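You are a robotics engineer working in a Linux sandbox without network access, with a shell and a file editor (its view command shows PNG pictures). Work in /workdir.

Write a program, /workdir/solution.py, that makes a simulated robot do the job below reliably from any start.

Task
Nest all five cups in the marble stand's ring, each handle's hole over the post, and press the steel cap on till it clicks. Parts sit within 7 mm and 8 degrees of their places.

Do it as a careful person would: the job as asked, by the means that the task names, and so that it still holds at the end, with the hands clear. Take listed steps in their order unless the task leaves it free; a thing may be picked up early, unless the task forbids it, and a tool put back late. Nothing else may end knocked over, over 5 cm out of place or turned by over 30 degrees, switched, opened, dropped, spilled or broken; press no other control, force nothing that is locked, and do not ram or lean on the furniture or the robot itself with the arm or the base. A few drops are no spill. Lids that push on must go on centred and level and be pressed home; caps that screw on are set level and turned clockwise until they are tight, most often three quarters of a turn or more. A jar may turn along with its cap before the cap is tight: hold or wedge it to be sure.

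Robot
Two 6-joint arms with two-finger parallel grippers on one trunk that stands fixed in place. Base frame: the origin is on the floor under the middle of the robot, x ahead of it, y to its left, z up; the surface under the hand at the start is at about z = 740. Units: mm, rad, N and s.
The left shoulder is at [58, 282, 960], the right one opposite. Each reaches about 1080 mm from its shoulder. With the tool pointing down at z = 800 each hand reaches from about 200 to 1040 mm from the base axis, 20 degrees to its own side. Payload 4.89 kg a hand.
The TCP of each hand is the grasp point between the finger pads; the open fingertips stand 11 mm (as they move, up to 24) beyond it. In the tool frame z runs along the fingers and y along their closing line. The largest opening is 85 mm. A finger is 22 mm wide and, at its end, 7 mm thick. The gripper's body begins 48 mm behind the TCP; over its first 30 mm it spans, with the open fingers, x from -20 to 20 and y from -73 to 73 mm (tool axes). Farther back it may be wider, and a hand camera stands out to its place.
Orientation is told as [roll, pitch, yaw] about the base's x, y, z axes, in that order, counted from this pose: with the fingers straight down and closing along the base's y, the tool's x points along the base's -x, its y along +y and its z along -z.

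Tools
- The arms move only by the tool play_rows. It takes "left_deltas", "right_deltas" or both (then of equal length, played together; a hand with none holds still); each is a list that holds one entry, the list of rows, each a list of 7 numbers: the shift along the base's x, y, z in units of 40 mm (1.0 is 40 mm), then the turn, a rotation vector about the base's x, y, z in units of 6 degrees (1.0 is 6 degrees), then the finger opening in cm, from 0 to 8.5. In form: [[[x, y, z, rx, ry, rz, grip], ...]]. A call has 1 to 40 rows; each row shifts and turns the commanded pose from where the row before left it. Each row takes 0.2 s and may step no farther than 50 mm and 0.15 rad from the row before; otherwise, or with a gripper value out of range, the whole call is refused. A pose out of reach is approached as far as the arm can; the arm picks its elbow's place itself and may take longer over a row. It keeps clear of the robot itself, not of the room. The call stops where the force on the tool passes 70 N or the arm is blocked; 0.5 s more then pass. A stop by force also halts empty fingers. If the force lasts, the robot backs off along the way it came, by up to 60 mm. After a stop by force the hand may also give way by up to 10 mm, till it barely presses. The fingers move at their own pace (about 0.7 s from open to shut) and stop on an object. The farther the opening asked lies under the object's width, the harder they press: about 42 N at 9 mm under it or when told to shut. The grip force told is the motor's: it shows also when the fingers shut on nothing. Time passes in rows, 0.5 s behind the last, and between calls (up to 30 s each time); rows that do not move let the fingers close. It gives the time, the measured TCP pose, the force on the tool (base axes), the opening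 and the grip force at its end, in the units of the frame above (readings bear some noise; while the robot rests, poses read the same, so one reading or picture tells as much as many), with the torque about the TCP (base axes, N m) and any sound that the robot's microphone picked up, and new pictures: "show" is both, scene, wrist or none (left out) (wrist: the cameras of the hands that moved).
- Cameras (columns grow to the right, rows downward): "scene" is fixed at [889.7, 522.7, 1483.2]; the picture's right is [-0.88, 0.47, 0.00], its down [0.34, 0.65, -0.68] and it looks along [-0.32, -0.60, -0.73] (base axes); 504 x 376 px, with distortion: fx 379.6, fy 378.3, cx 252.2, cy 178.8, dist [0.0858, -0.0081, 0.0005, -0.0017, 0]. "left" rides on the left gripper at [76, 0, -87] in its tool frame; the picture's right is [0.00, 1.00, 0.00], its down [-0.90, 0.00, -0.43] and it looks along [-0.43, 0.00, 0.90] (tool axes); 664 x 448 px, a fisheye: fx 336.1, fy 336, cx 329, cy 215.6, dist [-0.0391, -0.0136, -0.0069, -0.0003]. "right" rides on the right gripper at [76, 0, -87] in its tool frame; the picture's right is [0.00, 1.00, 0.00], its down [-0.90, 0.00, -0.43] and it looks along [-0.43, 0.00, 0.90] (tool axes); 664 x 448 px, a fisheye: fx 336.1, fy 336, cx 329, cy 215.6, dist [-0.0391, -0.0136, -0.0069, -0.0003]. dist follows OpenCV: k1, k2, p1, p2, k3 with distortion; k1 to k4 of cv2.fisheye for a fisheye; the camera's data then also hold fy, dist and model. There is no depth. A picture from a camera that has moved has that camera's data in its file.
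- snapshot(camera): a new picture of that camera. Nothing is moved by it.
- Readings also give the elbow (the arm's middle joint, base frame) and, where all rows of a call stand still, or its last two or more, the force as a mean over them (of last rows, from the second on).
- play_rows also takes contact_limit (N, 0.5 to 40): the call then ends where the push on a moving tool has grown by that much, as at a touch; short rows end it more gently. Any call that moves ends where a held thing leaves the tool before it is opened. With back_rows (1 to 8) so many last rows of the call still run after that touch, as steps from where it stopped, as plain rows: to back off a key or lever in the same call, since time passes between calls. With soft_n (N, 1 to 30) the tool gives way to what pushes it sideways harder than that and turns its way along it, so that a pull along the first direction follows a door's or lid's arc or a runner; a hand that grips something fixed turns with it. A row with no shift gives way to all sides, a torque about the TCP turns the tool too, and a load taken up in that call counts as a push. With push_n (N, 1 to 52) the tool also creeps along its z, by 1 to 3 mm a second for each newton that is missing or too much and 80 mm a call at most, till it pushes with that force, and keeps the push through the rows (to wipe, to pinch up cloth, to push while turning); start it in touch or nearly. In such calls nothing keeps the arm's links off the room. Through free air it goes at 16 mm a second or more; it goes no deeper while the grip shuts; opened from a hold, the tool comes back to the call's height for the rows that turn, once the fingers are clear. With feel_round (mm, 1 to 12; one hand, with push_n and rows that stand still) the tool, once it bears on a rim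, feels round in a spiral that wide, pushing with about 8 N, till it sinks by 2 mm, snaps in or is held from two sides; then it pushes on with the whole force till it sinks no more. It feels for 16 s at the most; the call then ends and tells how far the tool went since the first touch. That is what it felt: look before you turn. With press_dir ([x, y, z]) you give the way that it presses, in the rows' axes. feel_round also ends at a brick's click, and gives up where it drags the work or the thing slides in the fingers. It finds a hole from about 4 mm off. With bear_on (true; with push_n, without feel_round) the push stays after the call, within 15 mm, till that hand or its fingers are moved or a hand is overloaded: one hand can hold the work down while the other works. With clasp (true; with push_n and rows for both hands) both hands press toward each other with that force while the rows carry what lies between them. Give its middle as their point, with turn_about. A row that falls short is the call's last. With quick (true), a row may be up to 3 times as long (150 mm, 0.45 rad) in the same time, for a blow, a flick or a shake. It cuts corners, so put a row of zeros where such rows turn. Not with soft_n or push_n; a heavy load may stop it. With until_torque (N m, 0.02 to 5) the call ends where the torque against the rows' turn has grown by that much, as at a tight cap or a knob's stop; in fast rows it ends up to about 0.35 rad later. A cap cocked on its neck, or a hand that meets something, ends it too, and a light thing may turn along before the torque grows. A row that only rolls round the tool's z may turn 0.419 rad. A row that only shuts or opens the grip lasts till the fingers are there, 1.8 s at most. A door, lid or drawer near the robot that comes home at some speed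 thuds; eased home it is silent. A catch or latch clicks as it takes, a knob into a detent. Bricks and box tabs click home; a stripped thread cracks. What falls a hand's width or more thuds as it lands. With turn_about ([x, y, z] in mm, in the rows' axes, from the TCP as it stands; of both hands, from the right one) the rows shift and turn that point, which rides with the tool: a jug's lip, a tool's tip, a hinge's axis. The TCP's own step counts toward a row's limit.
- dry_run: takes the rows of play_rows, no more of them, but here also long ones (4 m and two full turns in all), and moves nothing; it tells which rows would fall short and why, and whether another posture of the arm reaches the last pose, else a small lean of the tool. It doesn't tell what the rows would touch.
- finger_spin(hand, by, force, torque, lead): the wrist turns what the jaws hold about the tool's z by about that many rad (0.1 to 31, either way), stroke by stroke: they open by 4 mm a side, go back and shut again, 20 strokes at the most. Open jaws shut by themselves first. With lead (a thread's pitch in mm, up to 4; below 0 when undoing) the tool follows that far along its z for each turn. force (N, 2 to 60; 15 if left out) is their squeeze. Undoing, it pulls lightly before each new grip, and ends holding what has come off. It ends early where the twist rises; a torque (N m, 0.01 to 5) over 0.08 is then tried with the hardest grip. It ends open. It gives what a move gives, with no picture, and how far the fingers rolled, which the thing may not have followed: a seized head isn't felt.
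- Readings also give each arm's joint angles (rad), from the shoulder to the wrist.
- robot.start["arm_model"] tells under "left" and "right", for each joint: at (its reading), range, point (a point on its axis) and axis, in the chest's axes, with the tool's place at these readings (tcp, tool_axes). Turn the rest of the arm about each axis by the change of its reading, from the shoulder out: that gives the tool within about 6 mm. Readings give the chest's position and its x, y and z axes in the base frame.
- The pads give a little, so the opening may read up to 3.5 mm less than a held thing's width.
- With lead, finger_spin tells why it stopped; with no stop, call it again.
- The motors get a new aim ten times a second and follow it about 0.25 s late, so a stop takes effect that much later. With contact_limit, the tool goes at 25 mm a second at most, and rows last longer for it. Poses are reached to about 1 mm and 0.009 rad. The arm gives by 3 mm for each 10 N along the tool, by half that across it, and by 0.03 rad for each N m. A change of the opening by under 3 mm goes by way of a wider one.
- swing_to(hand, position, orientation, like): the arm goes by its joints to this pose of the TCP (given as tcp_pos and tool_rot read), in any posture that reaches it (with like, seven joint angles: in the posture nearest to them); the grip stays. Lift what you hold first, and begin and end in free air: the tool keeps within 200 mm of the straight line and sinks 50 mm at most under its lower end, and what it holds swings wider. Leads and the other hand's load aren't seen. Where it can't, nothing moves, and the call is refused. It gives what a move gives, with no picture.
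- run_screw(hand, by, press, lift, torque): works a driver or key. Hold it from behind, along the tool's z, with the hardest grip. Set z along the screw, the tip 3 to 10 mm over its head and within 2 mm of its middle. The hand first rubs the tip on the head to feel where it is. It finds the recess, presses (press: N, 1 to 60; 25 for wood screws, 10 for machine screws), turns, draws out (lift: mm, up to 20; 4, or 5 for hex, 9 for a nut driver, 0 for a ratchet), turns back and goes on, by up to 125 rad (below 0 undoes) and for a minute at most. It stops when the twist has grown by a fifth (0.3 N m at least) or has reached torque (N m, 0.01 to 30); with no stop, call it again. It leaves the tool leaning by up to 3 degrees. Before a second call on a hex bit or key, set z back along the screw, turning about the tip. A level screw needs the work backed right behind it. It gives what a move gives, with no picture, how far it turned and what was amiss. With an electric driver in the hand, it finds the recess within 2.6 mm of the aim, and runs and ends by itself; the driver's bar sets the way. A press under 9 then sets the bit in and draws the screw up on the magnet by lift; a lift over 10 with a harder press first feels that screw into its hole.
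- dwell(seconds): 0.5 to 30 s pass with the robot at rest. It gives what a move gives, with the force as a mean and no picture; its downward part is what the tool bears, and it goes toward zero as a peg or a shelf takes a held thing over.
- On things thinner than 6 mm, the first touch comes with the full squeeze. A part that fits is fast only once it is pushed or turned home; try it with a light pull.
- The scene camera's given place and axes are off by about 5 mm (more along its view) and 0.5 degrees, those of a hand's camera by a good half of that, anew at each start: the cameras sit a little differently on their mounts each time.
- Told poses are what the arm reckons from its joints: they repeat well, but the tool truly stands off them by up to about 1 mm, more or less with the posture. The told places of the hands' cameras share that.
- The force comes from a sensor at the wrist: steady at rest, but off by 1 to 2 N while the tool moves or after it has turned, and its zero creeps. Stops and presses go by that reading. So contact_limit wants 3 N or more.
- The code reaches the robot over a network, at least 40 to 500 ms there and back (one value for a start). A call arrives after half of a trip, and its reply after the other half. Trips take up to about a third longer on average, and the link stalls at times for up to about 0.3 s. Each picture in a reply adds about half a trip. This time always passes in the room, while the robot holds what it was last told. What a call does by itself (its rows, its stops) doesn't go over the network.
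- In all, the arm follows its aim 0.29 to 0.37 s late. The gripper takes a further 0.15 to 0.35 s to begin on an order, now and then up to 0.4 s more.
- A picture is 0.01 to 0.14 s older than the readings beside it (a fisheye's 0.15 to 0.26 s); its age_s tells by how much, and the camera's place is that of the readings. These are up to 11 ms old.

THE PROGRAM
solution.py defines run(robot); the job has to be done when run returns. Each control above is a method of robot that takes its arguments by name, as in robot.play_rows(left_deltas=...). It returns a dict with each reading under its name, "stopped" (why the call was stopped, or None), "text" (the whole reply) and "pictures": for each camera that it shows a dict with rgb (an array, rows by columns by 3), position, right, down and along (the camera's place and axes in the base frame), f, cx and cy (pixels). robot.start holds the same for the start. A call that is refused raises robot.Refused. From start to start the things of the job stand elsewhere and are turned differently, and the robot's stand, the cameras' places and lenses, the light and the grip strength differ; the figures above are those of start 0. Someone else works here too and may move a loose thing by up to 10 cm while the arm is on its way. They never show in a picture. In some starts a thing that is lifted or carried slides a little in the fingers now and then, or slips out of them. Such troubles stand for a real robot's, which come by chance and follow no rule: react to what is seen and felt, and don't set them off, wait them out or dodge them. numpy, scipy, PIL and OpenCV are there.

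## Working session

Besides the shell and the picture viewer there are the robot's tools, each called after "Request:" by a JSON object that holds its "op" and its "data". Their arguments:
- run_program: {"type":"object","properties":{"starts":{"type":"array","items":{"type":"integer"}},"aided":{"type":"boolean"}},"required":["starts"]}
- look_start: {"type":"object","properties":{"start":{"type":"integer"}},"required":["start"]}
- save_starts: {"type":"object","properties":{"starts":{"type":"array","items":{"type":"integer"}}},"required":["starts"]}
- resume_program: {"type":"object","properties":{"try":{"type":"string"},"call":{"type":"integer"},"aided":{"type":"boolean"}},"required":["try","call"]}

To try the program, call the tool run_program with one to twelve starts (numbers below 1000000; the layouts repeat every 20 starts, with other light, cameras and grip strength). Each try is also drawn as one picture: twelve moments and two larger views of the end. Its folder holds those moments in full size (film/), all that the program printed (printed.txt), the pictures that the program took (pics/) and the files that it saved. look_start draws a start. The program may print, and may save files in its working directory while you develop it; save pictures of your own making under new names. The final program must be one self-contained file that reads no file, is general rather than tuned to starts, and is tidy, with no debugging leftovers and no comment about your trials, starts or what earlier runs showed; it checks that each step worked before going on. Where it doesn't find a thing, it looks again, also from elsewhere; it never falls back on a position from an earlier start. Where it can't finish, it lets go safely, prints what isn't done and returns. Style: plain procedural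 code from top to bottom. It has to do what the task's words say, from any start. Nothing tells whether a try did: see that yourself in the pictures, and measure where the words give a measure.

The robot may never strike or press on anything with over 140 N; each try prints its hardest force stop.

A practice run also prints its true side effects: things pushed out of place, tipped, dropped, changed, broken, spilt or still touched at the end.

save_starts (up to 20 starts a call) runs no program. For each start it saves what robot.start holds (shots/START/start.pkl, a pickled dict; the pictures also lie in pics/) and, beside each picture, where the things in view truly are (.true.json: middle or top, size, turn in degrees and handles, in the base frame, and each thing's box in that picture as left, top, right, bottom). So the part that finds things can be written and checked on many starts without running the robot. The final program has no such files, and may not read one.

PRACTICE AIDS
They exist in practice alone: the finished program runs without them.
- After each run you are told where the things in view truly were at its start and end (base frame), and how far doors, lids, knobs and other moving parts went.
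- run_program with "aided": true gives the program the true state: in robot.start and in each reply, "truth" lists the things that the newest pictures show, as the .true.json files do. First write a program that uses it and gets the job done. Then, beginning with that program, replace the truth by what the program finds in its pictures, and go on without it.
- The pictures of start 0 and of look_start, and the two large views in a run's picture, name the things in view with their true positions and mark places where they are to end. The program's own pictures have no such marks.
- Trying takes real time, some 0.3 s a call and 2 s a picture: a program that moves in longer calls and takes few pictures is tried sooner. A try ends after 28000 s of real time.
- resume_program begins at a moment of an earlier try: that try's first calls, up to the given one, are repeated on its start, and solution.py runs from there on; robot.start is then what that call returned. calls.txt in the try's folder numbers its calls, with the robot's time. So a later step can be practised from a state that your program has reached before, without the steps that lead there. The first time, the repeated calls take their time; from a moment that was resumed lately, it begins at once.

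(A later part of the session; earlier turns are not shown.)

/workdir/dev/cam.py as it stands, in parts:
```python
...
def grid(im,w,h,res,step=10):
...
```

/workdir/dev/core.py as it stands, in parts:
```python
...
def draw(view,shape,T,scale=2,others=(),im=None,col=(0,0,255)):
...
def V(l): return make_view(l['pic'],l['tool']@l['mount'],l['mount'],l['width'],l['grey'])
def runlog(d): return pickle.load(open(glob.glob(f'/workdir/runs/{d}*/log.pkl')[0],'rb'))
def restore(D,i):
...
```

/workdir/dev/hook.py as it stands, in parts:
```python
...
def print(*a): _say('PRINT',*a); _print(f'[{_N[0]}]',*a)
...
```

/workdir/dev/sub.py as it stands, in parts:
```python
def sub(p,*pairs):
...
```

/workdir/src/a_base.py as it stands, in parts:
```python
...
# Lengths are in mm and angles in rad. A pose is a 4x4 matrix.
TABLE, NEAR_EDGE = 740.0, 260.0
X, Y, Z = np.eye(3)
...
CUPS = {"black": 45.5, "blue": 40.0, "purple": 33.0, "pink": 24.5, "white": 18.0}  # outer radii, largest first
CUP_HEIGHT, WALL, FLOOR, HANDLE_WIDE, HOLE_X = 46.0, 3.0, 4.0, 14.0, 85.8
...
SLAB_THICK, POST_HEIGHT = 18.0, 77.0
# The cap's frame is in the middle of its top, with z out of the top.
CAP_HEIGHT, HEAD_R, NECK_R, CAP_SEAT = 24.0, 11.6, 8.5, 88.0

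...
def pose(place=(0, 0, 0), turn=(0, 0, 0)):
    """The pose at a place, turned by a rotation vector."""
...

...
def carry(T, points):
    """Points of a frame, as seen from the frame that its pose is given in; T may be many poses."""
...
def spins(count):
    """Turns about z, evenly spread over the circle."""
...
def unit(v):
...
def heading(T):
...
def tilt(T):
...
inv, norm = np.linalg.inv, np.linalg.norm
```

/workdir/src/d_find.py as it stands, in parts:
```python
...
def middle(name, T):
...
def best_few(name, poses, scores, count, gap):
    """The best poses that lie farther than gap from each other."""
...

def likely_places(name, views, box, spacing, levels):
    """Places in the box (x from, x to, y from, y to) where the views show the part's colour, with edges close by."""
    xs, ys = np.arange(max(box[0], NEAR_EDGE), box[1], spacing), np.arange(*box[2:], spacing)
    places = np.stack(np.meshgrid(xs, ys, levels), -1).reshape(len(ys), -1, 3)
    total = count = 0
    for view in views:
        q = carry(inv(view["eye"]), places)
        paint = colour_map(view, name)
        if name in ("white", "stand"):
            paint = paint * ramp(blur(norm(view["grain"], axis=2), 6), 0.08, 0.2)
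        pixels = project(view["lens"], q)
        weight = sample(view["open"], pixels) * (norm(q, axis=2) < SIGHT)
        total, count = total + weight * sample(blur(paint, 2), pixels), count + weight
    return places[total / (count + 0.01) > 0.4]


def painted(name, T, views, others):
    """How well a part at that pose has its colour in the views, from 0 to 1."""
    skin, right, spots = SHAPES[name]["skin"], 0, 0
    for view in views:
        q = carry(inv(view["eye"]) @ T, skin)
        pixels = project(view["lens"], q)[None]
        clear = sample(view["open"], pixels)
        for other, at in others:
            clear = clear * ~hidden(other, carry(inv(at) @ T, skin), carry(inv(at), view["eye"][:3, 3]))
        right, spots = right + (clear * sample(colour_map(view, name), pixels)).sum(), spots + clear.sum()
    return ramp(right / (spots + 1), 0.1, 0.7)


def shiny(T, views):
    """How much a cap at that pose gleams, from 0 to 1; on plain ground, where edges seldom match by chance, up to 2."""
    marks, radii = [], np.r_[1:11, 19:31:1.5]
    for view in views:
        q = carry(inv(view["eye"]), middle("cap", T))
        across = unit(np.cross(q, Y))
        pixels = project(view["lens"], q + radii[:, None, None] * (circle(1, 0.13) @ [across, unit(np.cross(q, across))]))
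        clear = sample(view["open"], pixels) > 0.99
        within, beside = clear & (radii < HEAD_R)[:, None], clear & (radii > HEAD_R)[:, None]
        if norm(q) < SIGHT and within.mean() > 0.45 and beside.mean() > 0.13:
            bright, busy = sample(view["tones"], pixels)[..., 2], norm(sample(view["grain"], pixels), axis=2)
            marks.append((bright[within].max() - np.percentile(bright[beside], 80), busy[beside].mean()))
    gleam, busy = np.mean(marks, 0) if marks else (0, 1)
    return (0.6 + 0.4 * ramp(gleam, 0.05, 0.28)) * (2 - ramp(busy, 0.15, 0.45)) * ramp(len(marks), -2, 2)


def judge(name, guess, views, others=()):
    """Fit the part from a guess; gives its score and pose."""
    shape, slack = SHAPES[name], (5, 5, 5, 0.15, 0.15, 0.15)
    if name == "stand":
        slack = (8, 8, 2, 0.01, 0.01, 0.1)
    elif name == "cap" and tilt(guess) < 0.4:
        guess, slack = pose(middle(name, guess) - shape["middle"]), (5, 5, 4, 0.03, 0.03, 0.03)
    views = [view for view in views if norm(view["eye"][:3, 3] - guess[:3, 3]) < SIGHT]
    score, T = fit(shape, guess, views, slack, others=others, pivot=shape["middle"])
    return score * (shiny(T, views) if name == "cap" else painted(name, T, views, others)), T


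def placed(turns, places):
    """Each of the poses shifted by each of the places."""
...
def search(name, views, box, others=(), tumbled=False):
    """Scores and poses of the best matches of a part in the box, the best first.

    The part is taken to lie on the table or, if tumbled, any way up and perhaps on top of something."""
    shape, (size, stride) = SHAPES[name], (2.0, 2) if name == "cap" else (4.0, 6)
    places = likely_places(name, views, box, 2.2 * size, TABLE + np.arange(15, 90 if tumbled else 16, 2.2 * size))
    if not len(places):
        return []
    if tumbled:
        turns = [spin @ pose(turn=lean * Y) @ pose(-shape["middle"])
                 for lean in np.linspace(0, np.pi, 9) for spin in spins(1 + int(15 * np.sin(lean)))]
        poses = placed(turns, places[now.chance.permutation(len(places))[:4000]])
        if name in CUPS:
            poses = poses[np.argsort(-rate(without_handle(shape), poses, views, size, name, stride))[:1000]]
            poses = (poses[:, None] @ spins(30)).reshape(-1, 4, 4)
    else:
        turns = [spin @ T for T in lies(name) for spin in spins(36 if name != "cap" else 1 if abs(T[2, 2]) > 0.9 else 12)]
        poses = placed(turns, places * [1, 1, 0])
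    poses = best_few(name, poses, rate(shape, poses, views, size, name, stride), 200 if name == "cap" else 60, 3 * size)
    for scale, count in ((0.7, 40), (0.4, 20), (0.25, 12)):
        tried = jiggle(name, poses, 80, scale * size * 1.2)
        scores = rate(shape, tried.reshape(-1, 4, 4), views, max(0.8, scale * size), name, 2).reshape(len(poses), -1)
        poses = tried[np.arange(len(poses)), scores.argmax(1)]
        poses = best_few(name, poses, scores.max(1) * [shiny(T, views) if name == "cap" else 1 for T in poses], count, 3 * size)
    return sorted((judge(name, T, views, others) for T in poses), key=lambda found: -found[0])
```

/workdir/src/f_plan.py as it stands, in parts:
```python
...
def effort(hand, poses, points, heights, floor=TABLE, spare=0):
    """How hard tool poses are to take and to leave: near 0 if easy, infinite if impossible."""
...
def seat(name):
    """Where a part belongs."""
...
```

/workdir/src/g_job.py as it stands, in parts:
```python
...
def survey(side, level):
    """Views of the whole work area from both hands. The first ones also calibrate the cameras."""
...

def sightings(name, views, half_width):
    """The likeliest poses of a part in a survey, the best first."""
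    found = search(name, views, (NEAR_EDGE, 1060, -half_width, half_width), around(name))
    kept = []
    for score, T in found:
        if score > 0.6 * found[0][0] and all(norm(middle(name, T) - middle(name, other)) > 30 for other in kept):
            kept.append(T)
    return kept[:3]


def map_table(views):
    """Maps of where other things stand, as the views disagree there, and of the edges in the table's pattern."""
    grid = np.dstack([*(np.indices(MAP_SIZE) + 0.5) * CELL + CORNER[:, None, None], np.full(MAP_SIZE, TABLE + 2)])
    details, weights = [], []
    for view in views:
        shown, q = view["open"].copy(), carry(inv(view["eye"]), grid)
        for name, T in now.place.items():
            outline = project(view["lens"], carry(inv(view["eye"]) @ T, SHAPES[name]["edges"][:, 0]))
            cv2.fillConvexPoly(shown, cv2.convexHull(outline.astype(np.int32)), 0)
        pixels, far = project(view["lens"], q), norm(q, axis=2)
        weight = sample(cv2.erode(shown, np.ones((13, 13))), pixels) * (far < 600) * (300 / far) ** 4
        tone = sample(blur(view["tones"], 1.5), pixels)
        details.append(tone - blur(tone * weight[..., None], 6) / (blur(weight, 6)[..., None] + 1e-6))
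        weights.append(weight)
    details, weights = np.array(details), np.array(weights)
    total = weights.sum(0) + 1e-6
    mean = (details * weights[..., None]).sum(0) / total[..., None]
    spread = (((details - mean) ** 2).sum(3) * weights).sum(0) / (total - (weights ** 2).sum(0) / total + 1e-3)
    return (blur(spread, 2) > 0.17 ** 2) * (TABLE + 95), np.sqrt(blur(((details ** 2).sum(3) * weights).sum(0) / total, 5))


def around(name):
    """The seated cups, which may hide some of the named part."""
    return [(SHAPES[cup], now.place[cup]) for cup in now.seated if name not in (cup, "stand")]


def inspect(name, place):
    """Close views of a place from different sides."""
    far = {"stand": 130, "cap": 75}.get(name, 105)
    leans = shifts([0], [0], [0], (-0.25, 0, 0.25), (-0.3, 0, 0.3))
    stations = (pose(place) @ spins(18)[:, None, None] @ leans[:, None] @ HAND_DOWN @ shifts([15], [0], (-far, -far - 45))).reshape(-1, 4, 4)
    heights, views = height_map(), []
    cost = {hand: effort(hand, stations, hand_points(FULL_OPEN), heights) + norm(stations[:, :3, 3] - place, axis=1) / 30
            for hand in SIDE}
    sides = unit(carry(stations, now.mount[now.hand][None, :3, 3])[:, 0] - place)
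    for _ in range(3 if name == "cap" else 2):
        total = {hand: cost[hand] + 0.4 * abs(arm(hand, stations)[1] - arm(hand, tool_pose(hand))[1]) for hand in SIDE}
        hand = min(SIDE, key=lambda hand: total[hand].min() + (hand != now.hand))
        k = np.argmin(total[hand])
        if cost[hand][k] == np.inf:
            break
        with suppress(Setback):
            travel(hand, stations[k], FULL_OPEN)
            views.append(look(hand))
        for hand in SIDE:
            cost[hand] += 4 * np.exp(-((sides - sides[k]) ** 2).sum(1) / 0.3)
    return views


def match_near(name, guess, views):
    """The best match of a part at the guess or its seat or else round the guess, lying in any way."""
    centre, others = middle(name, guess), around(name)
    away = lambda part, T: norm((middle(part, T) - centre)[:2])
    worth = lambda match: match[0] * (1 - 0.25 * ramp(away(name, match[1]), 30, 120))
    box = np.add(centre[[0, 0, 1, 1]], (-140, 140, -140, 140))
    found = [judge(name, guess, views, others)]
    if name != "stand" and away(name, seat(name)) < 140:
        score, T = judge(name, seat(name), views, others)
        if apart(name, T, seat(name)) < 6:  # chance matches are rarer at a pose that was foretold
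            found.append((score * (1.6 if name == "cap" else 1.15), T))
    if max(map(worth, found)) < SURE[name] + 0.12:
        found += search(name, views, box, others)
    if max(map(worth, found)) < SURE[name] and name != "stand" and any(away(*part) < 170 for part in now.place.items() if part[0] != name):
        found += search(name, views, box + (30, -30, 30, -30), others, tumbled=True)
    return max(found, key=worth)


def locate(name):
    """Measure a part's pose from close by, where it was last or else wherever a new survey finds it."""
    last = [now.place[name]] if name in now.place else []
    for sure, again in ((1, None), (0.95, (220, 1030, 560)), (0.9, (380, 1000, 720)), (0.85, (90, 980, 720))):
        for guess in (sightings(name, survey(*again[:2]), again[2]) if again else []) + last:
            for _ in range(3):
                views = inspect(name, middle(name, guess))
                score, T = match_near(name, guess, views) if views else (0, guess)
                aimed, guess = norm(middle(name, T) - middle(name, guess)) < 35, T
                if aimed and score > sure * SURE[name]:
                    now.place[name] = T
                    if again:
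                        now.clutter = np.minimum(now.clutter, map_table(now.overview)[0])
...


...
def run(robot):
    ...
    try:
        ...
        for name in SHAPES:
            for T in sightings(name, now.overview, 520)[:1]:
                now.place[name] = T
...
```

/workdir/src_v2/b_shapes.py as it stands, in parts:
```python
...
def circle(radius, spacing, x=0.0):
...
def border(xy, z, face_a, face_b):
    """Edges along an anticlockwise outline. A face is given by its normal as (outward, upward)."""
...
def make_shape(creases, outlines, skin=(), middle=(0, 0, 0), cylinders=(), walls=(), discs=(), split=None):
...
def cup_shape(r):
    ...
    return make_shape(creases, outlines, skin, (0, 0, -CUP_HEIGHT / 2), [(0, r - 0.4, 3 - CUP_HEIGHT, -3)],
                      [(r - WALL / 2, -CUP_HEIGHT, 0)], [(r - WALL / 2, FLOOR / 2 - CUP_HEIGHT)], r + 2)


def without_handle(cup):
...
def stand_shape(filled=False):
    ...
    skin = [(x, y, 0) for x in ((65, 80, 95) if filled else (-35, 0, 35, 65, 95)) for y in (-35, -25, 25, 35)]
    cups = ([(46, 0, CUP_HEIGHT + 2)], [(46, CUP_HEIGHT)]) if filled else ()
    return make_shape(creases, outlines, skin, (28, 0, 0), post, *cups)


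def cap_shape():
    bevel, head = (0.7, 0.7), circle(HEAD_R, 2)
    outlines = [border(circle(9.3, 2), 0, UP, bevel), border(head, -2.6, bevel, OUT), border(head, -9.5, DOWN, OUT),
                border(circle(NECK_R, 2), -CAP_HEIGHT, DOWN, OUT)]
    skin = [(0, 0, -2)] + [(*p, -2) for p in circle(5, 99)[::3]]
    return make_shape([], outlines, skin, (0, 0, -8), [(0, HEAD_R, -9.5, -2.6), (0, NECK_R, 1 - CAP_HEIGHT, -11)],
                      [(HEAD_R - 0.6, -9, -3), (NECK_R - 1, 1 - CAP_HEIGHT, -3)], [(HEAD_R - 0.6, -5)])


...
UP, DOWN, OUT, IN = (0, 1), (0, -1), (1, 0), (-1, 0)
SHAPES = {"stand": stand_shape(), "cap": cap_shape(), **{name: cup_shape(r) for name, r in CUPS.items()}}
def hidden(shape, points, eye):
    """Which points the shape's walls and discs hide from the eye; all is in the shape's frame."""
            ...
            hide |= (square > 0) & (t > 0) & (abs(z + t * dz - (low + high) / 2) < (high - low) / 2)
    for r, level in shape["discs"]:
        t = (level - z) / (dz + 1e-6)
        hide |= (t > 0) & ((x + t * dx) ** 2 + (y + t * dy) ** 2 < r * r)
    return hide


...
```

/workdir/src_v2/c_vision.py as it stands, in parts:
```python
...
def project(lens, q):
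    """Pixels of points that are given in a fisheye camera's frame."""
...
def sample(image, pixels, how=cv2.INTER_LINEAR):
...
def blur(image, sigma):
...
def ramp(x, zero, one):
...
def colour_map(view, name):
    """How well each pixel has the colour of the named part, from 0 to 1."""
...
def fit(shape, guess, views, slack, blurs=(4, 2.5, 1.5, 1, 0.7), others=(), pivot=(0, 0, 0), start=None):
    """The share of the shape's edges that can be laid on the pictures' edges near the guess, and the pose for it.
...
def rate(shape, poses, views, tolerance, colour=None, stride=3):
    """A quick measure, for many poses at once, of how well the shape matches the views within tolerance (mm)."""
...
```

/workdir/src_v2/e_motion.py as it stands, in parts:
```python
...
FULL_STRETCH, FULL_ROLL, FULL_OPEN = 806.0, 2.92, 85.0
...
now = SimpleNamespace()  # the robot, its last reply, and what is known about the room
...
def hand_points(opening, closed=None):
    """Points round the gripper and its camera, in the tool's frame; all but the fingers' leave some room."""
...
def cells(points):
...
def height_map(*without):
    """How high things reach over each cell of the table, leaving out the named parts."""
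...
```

View /workdir/dev/o.png

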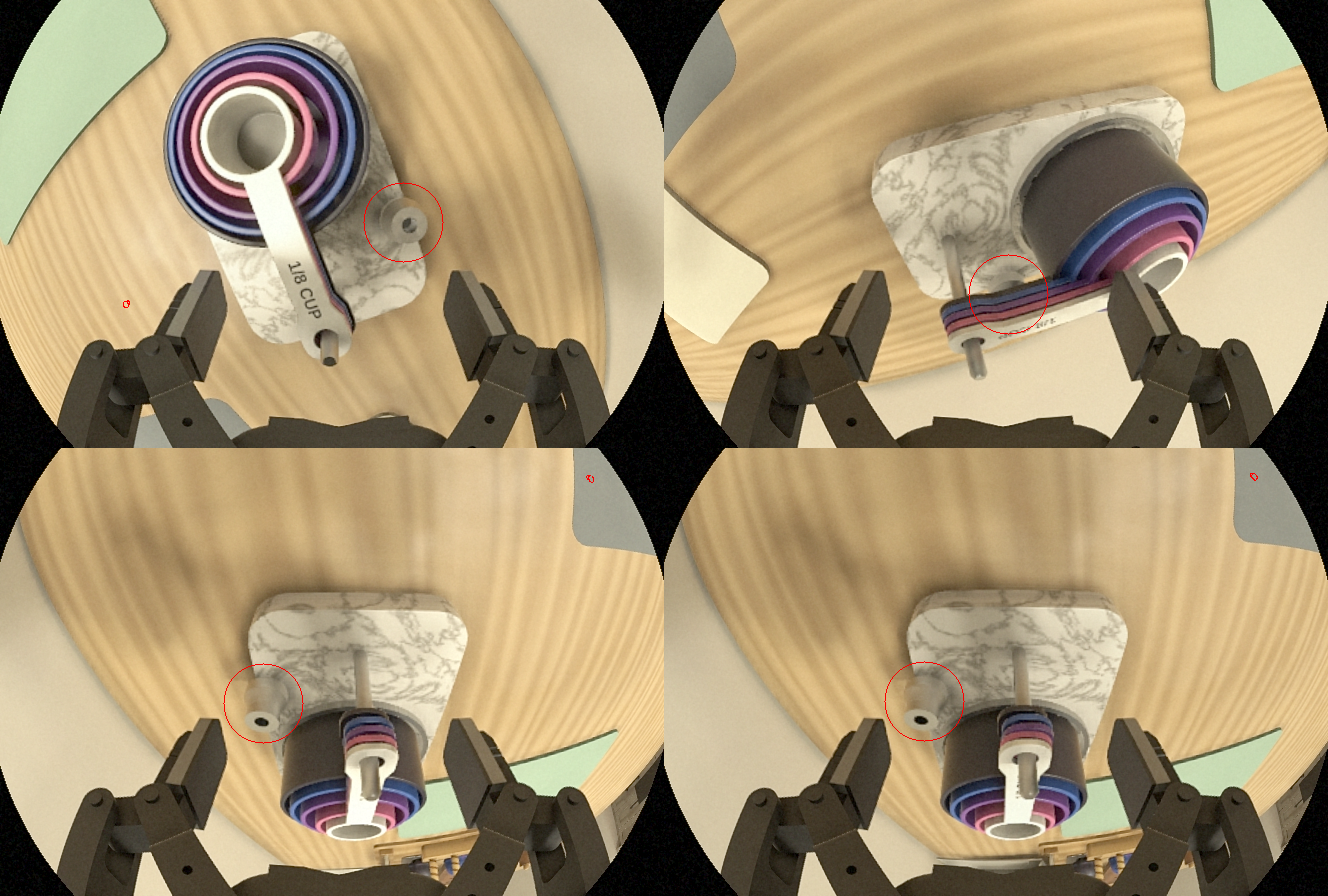

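```bash
cd /workdir && cat > dev/t53.py <<'E'
exec(open('/workdir/dev/core.py').read())
ims=[]
for run,ids in (('016_start87',(68,70,102,103)),('016_start75',(71,72,73,74))):
    D=runlog(run); row=[];row2=[]
    for i in ids:
        l=D['L'][i]; v=V(l); t=l['truth']['cap']
        T=pose(np.add(t['centre'],(0,0,-12)),np.pi*Y)
        T=fit(SHAPES['cap'],T,[V(D['L'][j]) for j in ids],(2,2,1,.01,.01,.01),pivot=(0,0,-8))[1]
        S=5; im0=draw(v,SHAPES['cap'],pose(),S); im=draw(v,SHAPES['cap'],T,S)
        for p in circle(3.8,1.5):
            u=project(v['lens'],carry(inv(v['eye'])@T,(*p,-24))); cv2.circle(im,(int((u[0]+.5)*S),int((u[1]+.5)*S)),1,(0,255,0),-1)
        u=project(v['lens'],carry(inv(v['eye']),t['centre']))*S
        row.append(cv2.getRectSubPix(im,(380,380),tuple(map(float,u)))); row2.append(cv2.getRectSubPix(im0,(380,380),tuple(map(float,u))))
    ims+= [np.hstack(row2),np.hstack(row)]
cv2.imwrite('/workdir/dev/o.png',np.vstack(ims))
E
python dev/t53.py; sed -n '/cap: it slipped/,$p' runs/016_start75/log.txt | cut -c1-180 | grep -v " call"
```

```text
[268 t641] PRINT cap: it slipped out of the fingers
[280 t673] match cap [71, 72, 73] 0.54 [834.4, -15.6, 740.0] h169.5 t179.5 ERR [0.3, -0.6, 0.0] truth h117.0 t180 6s
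[291 t710] match cap [74, 75, 76] 0.52 [834.7, -15.3, 739.9] h169.6 t178.8 ERR [0.5, -0.5, -0.1] truth h117.0 t180 29s
[291 t710] SURVEY
[311 t782] sight cap 3 [834.5, -15.7, 739.7] h-175.4 t178.2 ERR [0.2, -0.4, -0.3] truth h117.0 t180 16s
[322 t830] match cap [83, 84, 85] 0.59 [834.5, -15.2, 740.0] h-176.0 t179.5 ERR [0.4, -0.2, 0.0] truth h117.0 t180 7s
[322 t830]  misfit cap [ 119.9  120.1 -105.5]
[322 t830] PLAN cap left size 17.0 seats False cost 18.4 lean 52/38 target [476.0, 93.1, 753.6] h-120.0 t90.0 2.3s
[327 t860]  follow cap [83, 84, 85, 86] True [0.4, 0.45] [834.4, -15.2, 740.2] h-94.7 t179.4 ERR [0.3, -0.3, 0.2] truth h117.0 t180
[329 t865]  follow cap [83, 84, 85, 86, 87] True [0.51, 0.44] [834.4, -15.3, 740.3] h-94.7 t179.1 ERR [0.4, -0.5, 0.3] truth h117.0 t180
[332 t870] SET_DOWN
[347 t913] match cap [88, 89, 90] 0.75 [474.5, 93.3, 751.0] h61.6 t90.9 ERR [0.7, 0.6, -0.8] truth h-30.0 t90 0s
[347 t913]  misfit cap [250.9 256.1 -95.2]
[347 t913] PLAN cap left size 23.2 seats False cost 8.0 lean 1/13 target [487.8, 100.0, 755.5] h0.0 t77.3 2.7s
[350 t927]  follow cap [88, 89, 90, 91] True [0.49, 0.42] [474.5, 93.3, 751.0] h58.6 t90.8 ERR [0.6, 0.6, -0.8] truth h-30.0 t90
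[352 t932]  follow cap [88, 89, 90, 91, 92] True [0.52, 0.44] [474.4, 93.3, 751.2] h60.6 t90.7 ERR [0.5, 0.6, -0.6] truth h-30.0 t90
[355 t937] SET_DOWN
[370 t980] match cap [93, 94, 95] 0.74 [487.9, 99.5, 752.6] h-0.6 t79.4 ERR [-0.9, 0.5, -0.6] truth h127.0 t78 0s
[370 t980]  misfit cap [267.5 245.  -93.6]
[370 t980] PLAN cap left size 23.2 seats True cost 4.4 lean 57/22 target [721.4, 24.6, 845.7] h35.8 t0.2 1.9s
[373 t992]  follow cap [93, 94, 95, 96] True [0.62, 0.43] [487.8, 99.6, 752.9] h0.4 t79.3 ERR [-1.0, 0.5, -0.3] truth h127.0 t78
[375 t996]  follow cap [93, 94, 95, 96, 97] True [0.61, 0.47] [487.8, 99.6, 752.9] h0.4 t79.4 ERR [-1.0, 0.5, -0.3] truth h127.0 t78
[378 t1001] PUT_CAP_ON
[381 t1008]  hold 98 [0.37, 0.3, 0.42, 0.31] inhand [-7.6, 0.3, 9.0] [0.5, 22.1, 0.1] ERR [-0.2, 0.3, -0.5] truth h-160.0 t1 rel [0.1, -0.7, 35.8]
[381 t1008]  follow stand [98] True [0.5, 0.54] [651.6, -25.5, 758.1] h35.8 t0.2 ERR [0.4, -0.1, -0.5] truth h36.0 t0
[383 t1011]  hold 99 [0.4, 0.2, 0.32, 0.23] inhand [-7.5, 0.3, 9.1] [0.7, 22.2, 0.0] ERR [-0.2, 0.4, -1.0] truth h-159.0 t1 rel [0.1, -0.6, -2.9]
[387 t1016]   settle off [ 0.4 -0.4 -0.2]
[389 t1020]  hold 100 [0.44, 0.28, 0.35, 0.27] inhand [-7.7, 0.2, 9.2] [0.8, 22.3, 0.0] ERR [-0.0, 0.5, -1.0] truth h-160.0 t1 rel [0.3, -0.6, -22.8]
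[389 t1020]  misfit cap [0.7 0.7 1.2]
[391 t1024] PRESS_CAP
[396 t1034]  misfit cap [ 0.7  0.7 -0. ]
[398 t1043] PRINT The five cups are nested and the cap has clicked home.
```

View /workdir/dev/o.png

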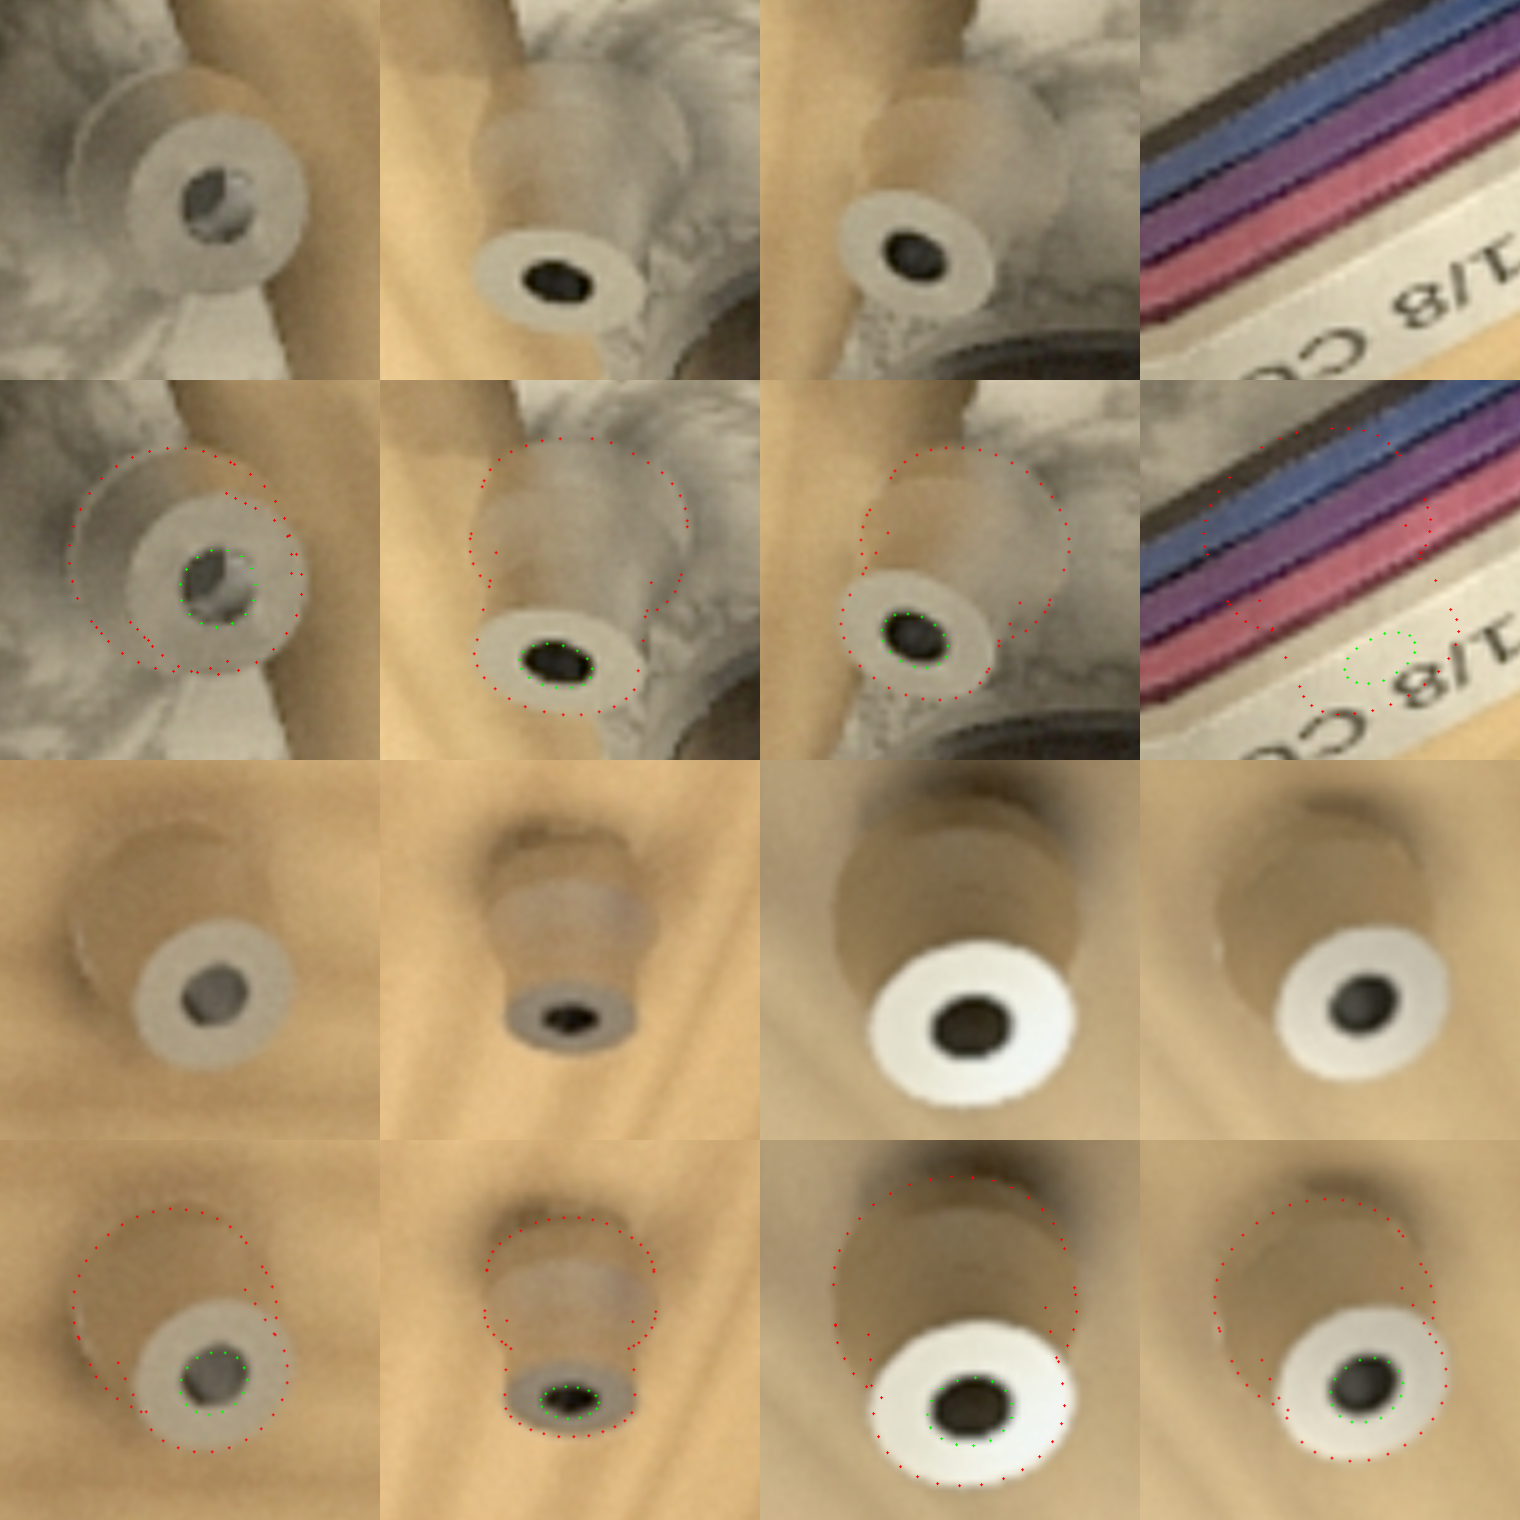

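```bash
cd /workdir && cat > /tmp/e3.py <<'E'
exec(open('/workdir/dev/sub.py').read())
sub('src/a_base.py',("TABLE, NEAR_EDGE = 740.0, 260.0","TABLE, NEAR_EDGE, HALF_WIDTH = 740.0, 260.0, 510.0  # the table's top, and the work area's front and sides"),
("CAP_HEIGHT, HEAD_R, NECK_R, CAP_SEAT = 24.0, 11.6, 8.5, 88.0","CAP_HEIGHT, HEAD_R, NECK_R, BORE_R, CAP_SEAT = 24.0, 11.6, 8.5, 3.5, 88.0"))
sub('src/b_shapes.py',("""    outlines = [border(circle(9.3, 2), 0, UP, bevel), border(head, -2.6, bevel, OUT), border(head, -9.5, DOWN, OUT),
""","""    underside = [border(circle(r, 1.5), -CAP_HEIGHT, DOWN, DOWN) for r in (NECK_R, BORE_R)]
    outlines = [border(circle(9.3, 2), 0, UP, bevel), border(head, -2.6, bevel, OUT), border(head, -9.5, DOWN, OUT),
"""),("return make_shape([], outlines, skin, (0, 0, -8)","return make_shape(underside, outlines, skin, (0, 0, -8)"))
sub('src/d_find.py',
('''def likely_places(name, views, box, spacing, levels):
    """Places in the box (x from, x to, y from, y to) where the views show the part's colour, with edges close by."""
    xs, ys = np.arange(max(box[0], NEAR_EDGE), box[1], spacing), np.arange(*box[2:], spacing)
    places = np.stack(np.meshgrid(xs, ys, levels), -1).reshape(len(ys), -1, 3)
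''','''def likely_places(name, views, box, spacing, levels):
    """Places in the box (x from, x to, y from, y to), at levels over the table or slab, that show the part's colour."""
    xs, ys = np.arange(max(box[0], NEAR_EDGE), box[1], spacing), np.arange(*box[2:], spacing)
    places = np.stack(np.meshgrid(xs, ys, TABLE + levels), -1).reshape(len(ys), -1, 3)
    if name != "stand" and "stand" in now.place:
        off = carry(inv(now.place["stand"]), places) - SHAPES["stand"]["middle"]
        places[..., 2] += SLAB_THICK * (abs(off[..., :2]) < (85, 56)).all(-1)
'''),
("2.2 * size, TABLE + np.arange(15,","2.2 * size, np.arange(15,"),
("placed(turns, places * [1, 1, 0])","placed(turns, places - (TABLE + 15) * Z)"),
("taken to lie on the table or, if","taken to lie on the table or slab or, if"),
('''def judge(''','''def hollow(T, views):
    """How plainly a cap at that pose shows its dark bore in a bright underside, from 0 to 1."""
    contrasts, rings = [], np.array([np.c_[r * circle(1, 1), np.full(12, -CAP_HEIGHT)] for r in (1.5, 6)])
    for view in views:
        to_camera = inv(view["eye"]) @ T
        pixels = project(view["lens"], carry(to_camera, rings))
        if unit(to_camera[:3, 3]) @ to_camera[:3, 2] > 0.4 and sample(view["open"], pixels).min() > 0.99:
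            bore, face = sample(view["tones"], pixels)[..., 2]
            contrasts.append(ramp(face.min() - bore.mean(), 0.1, 0.5))
    return sum(contrasts) / (len(contrasts) + 0.5)


def steely(T, views):
    return max(shiny(T, views), 2 * hollow(T, views))


def judge('''),
("score * (shiny(T, views) if","score * (steely(T, views) if"),("[shiny(T, views) if name","[steely(T, views) if name"))
sub('src/g_job.py',
("def sightings(name, views, half_width):","def sightings(name, views):"),("(NEAR_EDGE, 1060, -half_width, half_width)","(NEAR_EDGE, 1060, -HALF_WIDTH, HALF_WIDTH)"),
("""    return (blur(spread, 2) > 0.17 ** 2) * (TABLE + 95), np""","""    clutter = np.where(abs(grid[..., 1]) > HALF_WIDTH + 20, TABLE + 220, (blur(spread, 2) > 0.17 ** 2) * (TABLE + 95))
    return clutter, np"""),
("""    heights, views = height_map(), []
    cost = {hand: effort(hand, stations, hand_points(FULL_OPEN), heights) +""","""    heights, views, swept = height_map(), [], carry(stations, hand_points(FULL_OPEN))
    stations[:, 2, 3] += np.maximum(0, heights[cells(swept)] + 10 - swept[..., 2]).max(1)
    cost = {hand: effort(hand, stations, hand_points(FULL_OPEN), heights) +"""),
("""            found.append((score * (1.6 if name == "cap" else 1.15), T))
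""","""            found.append((score * (1.6 if name == "cap" else 1.15), T))
        if name in CUPS:  # it may have dropped in with its handle beside the post
            turned = seat(name) @ spins(90)[3:-2]
            found += [judge(name, T, views, others) for T in best_few(name, turned, rate(SHAPES[name], turned, views, 2, name), 3, 12)]
"""),
("((1, None), (0.95, (220, 1030, 560)), (0.9, (380, 1000, 720)), (0.85, (90, 980, 720)))","((1, None), (0.95, (220, 1030)), (0.9, (360, 1000)), (0.85, (90, 980)))"),
("sightings(name, survey(*again[:2]), again[2])","sightings(name, survey(*again))"),
("sightings(name, now.overview, 520)","sightings(name, now.overview)"))
E
python /tmp/e3.py && cat > dev/t54.py <<'E'
exec(open('/workdir/dev/core.py').read())
def show(run,name,ids):
    D=runlog(run); l=restore(D,ids[-1]); views=[V(D['L'][i]) for i in ids]; t=l['truth'][name]; t0=time.time()
    s,T=match_near(name,now.place[name],views)
    c=carry(T,(0,0,-12) if name=='cap' else ((96-CUPS[name])/2,0,-23))
    print(run,name,ids,round(s,2),'err',(c-t['centre']).round(1),'h',round(np.degrees(heading(T))),t['yaw'],'tilt',round(np.degrees(tilt(T))),t['tilt'],round(time.time()-t0),'s',flush=True)
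for a in [('016_start88','white',(77,78)),('016_start88','white',(95,96)),('016_start88','white',(109,110)),('016_start87','cap',(68,69,70)),('016_start87','cap',(85,86,87)),('016_start87','cap',(100,101)),('016_start87','cap',(102,103,104)),('016_start75','cap',(71,72,73)),('016_start75','cap',(74,75,76)),('016_start75','cap',(88,89,90)),('016_start75','cap',(93,94,95))]: show(*a)
E
python dev/t54.py; cat dev/t41.py dev/t37.py | head -60
```

```text
016_start88 white (77, 78) 0.58 err [-0.3  0.3 -0.5] h 151 152.0 tilt 0 0 2 s
016_start88 white (95, 96) 0.62 err [-1.2  0.4  0.1] h 152 152.0 tilt 1 0 0 s
016_start88 white (109, 110) 0.54 err [-0.   0.7 -0.4] h 151 152.0 tilt 0 0 2 s
016_start87 cap (68, 69, 70) 0.42 err [-46.5  42.2  67.7] h 152 9.0 tilt 81 180 28 s
016_start87 cap (85, 86, 87) 0.47 err [-2.4 70.9  0.5] h 88 9.0 tilt 90 180 31 s
016_start87 cap (100, 101) 0.76 err [0.2 0.2 0.7] h -175 9.0 tilt 179 180 4 s
016_start87 cap (102, 103, 104) 0.63 err [-91.2  57.2  72. ] h -2 9.0 tilt 153 180 35 s
016_start75 cap (71, 72, 73) 0.81 err [ 0.2 -0.6 -0.4] h 176 117.0 tilt 179 180 5 s
016_start75 cap (74, 75, 76) 0.83 err [ 0.5 -0.4 -0.5] h -170 117.0 tilt 178 180 5 s
016_start75 cap (88, 89, 90) 0.73 err [ 0.7  0.6 -0.6] h 60 -30.0 tilt 92 90 0 s
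016_start75 cap (93, 94, 95) 0.73 err [-0.8  0.5 -0.5] h -1 127.0 tilt 80 78 0 s
exec(open('/workdir/dev/core.py').read())
import re
from multiprocessing import Pool
def job(run):
    D=runlog(run); out=[]; seen=[]; nf=0
    for line in open(f'/workdir/runs/{run}/log.txt'):
        m=re.search(r'match cap \[([\d, ]+)\] ([\d.]+) \[([-\d., ]+)\].*ERR \[([-\d., ]+)\]',line)
        if not m: continue
        ids=eval('['+m[1]+']'); p=np.array(eval('['+m[3]+']')); err=norm(eval('['+m[4]+']'))
        if sum(norm(p-q)<(20 if err<25 else 100) for q in seen)>=(1 if err>25 else 6 if float(m[2])<.33 else 2): continue
        seen.append(p)
        l=restore(D,ids[-1]); ls=[D['L'][i] for i in ids]; vs=[V(x) for x in ls]; tr=l['truth'].get('cap')
        aim=np.mean([carry(x['tool'],(-15,0,85)) for x in ls],0); aim[2]=764 if p[2]<800 else 848
        t=time.time(); s,T=match_near('cap',pose(aim),vs); e=carry(T,-12*Z)-tr['centre']
        out.append(f"{run[-2:]} {ids[0]} old {m[2]} {'T' if err<5 else 'N' if err<25 else 'F'} new {s:.2f} {'T' if norm(e)<2.5 else 'N' if norm(e)<25 else 'F'} off{norm((middle('cap',T)-aim)[:2]):.0f} z{T[2,3]:.0f} t{np.degrees(tilt(T)):.0f}/{tr['tilt']} {e.round(1) if norm(e)<25 else T[:2,3].round()} {time.time()-t:.0f}s")
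    return out
if __name__=='__main__':
    runs=[r.split('/')[-1] for r in sorted(glob.glob('/workdir/runs/013_*'))]
    with Pool(2) as P:
        for r in P.imap(job,runs): print('\n'.join(r),flush=True)
exec(open('/workdir/dev/core.py').read())
from multiprocessing import Pool
sets=pickle.load(open('/workdir/dev/surveys.pkl','rb'))
def job(k):
    S=sets[k]; now.chance=np.random.default_rng(0); tr=S['truth']['cap']; hw=S['hw']
    t=time.time(); f=search('cap',[V(l) for l in S['ls']],(260,1060,-hw,hw),S['others']); c=np.array(tr['centre'])
    return f"{S['tag']} t{tr['tilt']} {time.time()-t:.0f}s "+' '.join(f"{s:.2f}{'*' if norm(carry(T,-12*Z)-c)<8 else '+' if norm(carry(T,-12*Z)-c)<25 else ''}" for s,T in f[:6])
if __name__=='__main__':
    with Pool(2) as P:
        for r in P.imap(job,range(len(sets))): print(r,flush=True)
```

```bash
cd /workdir && cat > dev/t55.py <<'E'
exec(open('/workdir/dev/core.py').read())
D=runlog('016_start87'); ims=[]
for ids in [(68,69,70),(85,86,87),(100,101),(102,103,104)]:
    l=restore(D,ids[-1]); views=[V(D['L'][i]) for i in ids]; t=l['truth']['cap']; o=around('cap')
    T=pose(np.add(t['centre'],(0,0,-12)),np.pi*Y); s,F=judge('cap',T,views,o)
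    box=np.add(np.array(t['centre'])[[0,0,1,1]],(-140,140,-140,140))
    P=likely_places('cap',views,box,4.4,np.array([15.]))
    print(ids,'true',round(s,2),'shiny',round(shiny(F,views),2),'hollow',round(hollow(F,views),2),'places',len(P),'nearest',norm(P-middle('cap',T),axis=1).min().round(1),'rate',rate(SHAPES['cap'],T[None],views,2,'cap',2),rate(SHAPES['cap'],T[None],views,2,None,2),'paint',[float(sample(colour_map(v,'cap'),project(v['lens'],carry(inv(v['eye']),middle('cap',T)[None,None])))[0,0].round(2)) for v in views])
    s,F=match_near('cap',now.place['cap'],views); print('   best',round(s,2),F[:3,3],round(shiny(F,views),2),round(hollow(F,views),2))
    if ids[0] in (85,102):
        ims.append(np.hstack([draw(v,SHAPES['cap'],F,1,o) for v in views]))
cv2.imwrite('/workdir/dev/o.png',np.vstack(ims))
E
python dev/t55.py
```

```text
(68, 69, 70) true 0.4 shiny 0.6 hollow 0.53 places 1445 nearest 7.1 rate [0.12] [0.41] paint [0.49000000953674316, 0.8100000023841858, 0.0]
   best 0.42 [842.83  30.28 839.56] 0.98 0.0
(85, 86, 87) true 0.46 shiny 0.6 hollow 0.57 places 1418 nearest 7.1 rate [0.11] [0.43] paint [0.44999998807907104, 0.8100000023841858, 0.0]
   best 0.47 [910.51  55.33 770.44] 0.84 0.0
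(100, 101) true 0.77 shiny 0.7 hollow 0.8 places 1471 nearest 7.1 rate [0.23] [0.48] paint [1.0, 0.0]
   best 0.76 [901.29 -13.59 758.66] 0.7 0.8
(102, 103, 104) true 0.38 shiny 0.69 hollow 0.54 places 1324 nearest 7.1 rate [0.09] [0.22] paint [0.0, 0.9800000190734863, 0.3700000047683716]
   best 0.63 [804.48  43.29 831.3 ] 1.21 0.0
```

View /workdir/dev/o.png

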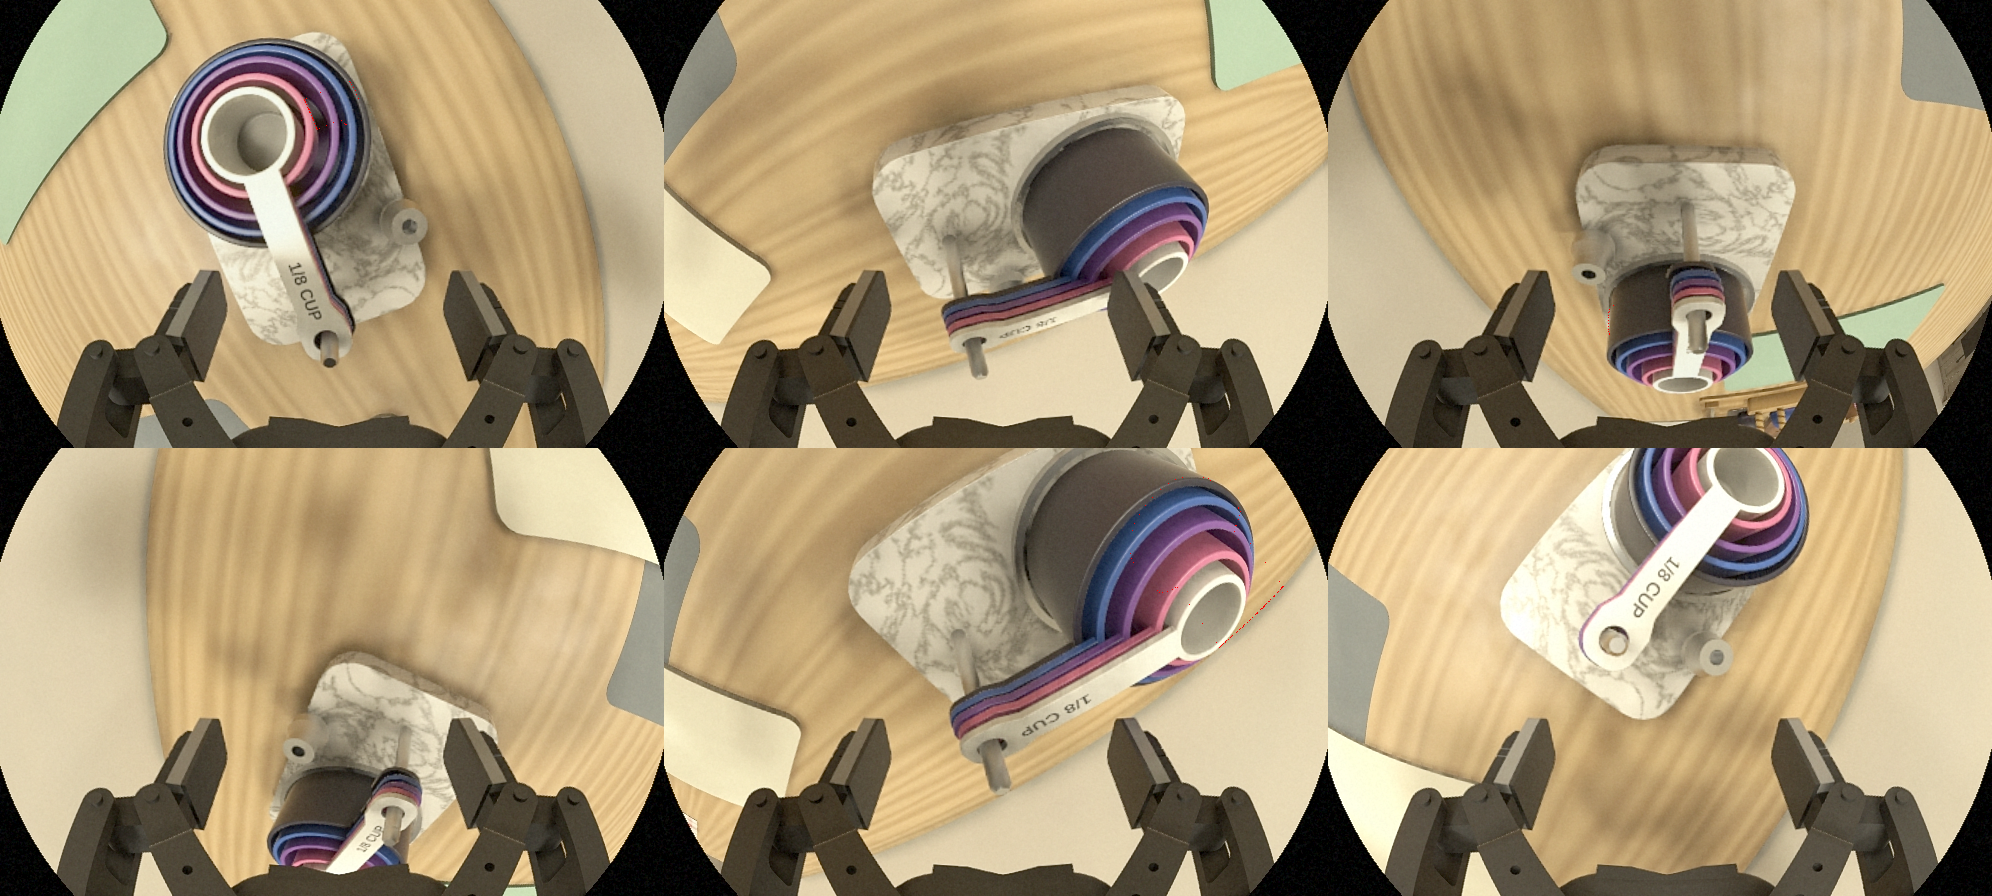

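```bash
cd /workdir && cat > /tmp/e4.py <<'E'
exec(open('/workdir/dev/sub.py').read())
sub('src/b_shapes.py',("[(r - WALL / 2, FLOOR / 2 - CUP_HEIGHT)], r + 2)","[(0, r - WALL / 2, FLOOR / 2 - CUP_HEIGHT)], r + 2)"),
("[(46, CUP_HEIGHT)]) if filled","[(0, 46, CUP_HEIGHT)]) if filled"),("[(HEAD_R - 0.6, -5)])","[(0, HEAD_R - 0.6, -5)])"),
("""    for r, level in shape["discs"]:
        t = (level - z) / (dz + 1e-6)
        hide |= (t > 0) & ((x + t * dx) ** 2 + (y + t * dy) ** 2 < r * r)
    return hide
""","""    for centre, r, level in shape["discs"]:
        t = (level - z) / (dz + 1e-6)
        hide |= (t > 0) & ((x + t * dx - centre) ** 2 + (y + t * dy) ** 2 < r * r)
    return hide


def covered(others, points, view):
    \"\"\"Which points the other shapes, each given with its pose, hide in a view.\"\"\"
    return np.any([hidden(other, carry(inv(at), points), carry(inv(at), view["eye"][:3, 3])) for other, at in others], 0)
"""))
sub('src/c_vision.py',("""    for other, at in others:
        shows &= ~hidden(other, carry(inv(at) @ T, points), carry(inv(at), view["eye"][:3, 3]))
    shows &= sample(view["open"], pixel(points)[None])[0] > 0.99
""","""    shows &= (sample(view["open"], pixel(points)[None])[0] > 0.99) & ~covered(others, carry(T, points), view)
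"""))
sub('src/d_find.py',("""        clear = sample(view["open"], pixels)
        for other, at in others:
            clear = clear * ~hidden(other, carry(inv(at) @ T, skin), carry(inv(at), view["eye"][:3, 3]))
""","""        clear = sample(view["open"], pixels) * ~covered(others, carry(T, skin), view)
"""),
("""    gleam, busy = np.mean(marks, 0) if marks else (0, 1)
    return (0.6 + 0.4 * ramp(gleam, 0.05, 0.28)) * (2 - ramp(busy, 0.15, 0.45)) * ramp(len(marks), -2, 2)""",
"""    gleam, busy = np.mean(marks, 0) if marks else (0, 1)
    return (0.6 + 0.4 * ramp(gleam, 0.05, 0.28)) * (2 - ramp(busy, 0.15, 0.45)) * ramp(len(marks), -1, 2)"""),
("""def steely(T, views):
""","""def steely(T, views, others):
    \"\"\"How much it looks like the cap at that pose, in the views where nothing hides it.\"\"\"
    views = [view for view in views if not covered(others, carry(T, [-8 * Z, -16 * Z]), view).any()]
"""),
("score * (steely(T, views) if","score * (steely(T, views, others) if"),("[steely(T, views) if name","[steely(T, views, others) if name"),
("""    shape, (size, stride) = SHAPES[name], (2.0, 2) if name == "cap" else (4.0, 6)
""","""    shape, (size, stride) = SHAPES[name], (2.0, 2) if name == "cap" else (4.0, 6)
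"""),
("""        if name in CUPS:
            poses = poses[np.argsort(-rate(without_handle(shape), poses, views, size, name, stride))[:1000]]
            poses = (poses[:, None] @ spins(30)).reshape(-1, 4, 4)
""","""        poses = poses[np.argsort(-rate(without_handle(shape), poses, views, size, name, stride))[:1000]]
        poses = (poses[:, None] @ spins(30)).reshape(-1, 4, 4)
"""),("or slab or, if tumbled, any way up and perhaps on top of something.","or slab; a tumbled cup may lie any way up, on top of something."))
sub('src/g_job.py',("""    return [(SHAPES[cup], now.place[cup]) for cup in now.seated if name not in (cup, "stand")]""",
"""    handle = [(x, 8, -1) for x in range(48, 90, 8)]
    return [(dict(SHAPES[cup], discs=SHAPES[cup]["discs"] + handle), now.place[cup]) for cup in now.seated if name != "stand"]"""),
("""SURE[name] and name != "stand" and any(away""","""SURE[name] and name in CUPS and any(away"""))
E
python /tmp/e4.py && sed -i 's/shiny(F,views),2),.hollow.,round(hollow(F,views),2)/steely(F,views,o),2)/' dev/t55.py && python dev/t55.py
```

```text
(68, 69, 70) true 0.65 shiny 1.51 places 1445 nearest 7.1 rate [0.12] [0.41] paint [0.49000000953674316, 0.8100000023841858, 0.0]
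   best 0.36 [809.16 -26.52 776.  ] 1.21 0.0
(85, 86, 87) true 0.75 shiny 1.59 places 1418 nearest 7.1 rate [0.11] [0.43] paint [0.44999998807907104, 0.8100000023841858, 0.0]
   best 0.73 [901.36 -13.05 758.2 ] 0.6 0.57
(100, 101) true 0.77 shiny 1.6 places 1471 nearest 7.1 rate [0.23] [0.48] paint [1.0, 0.0]
   best 0.76 [901.29 -13.59 758.66] 0.7 0.8
(102, 103, 104) true 0.73 shiny 1.52 places 1324 nearest 7.1 rate [0.09] [0.22] paint [0.0, 0.9800000190734863, 0.3700000047683716]
   best 0.35 [886.38 -51.85 772.95] 1.26 0.0
```

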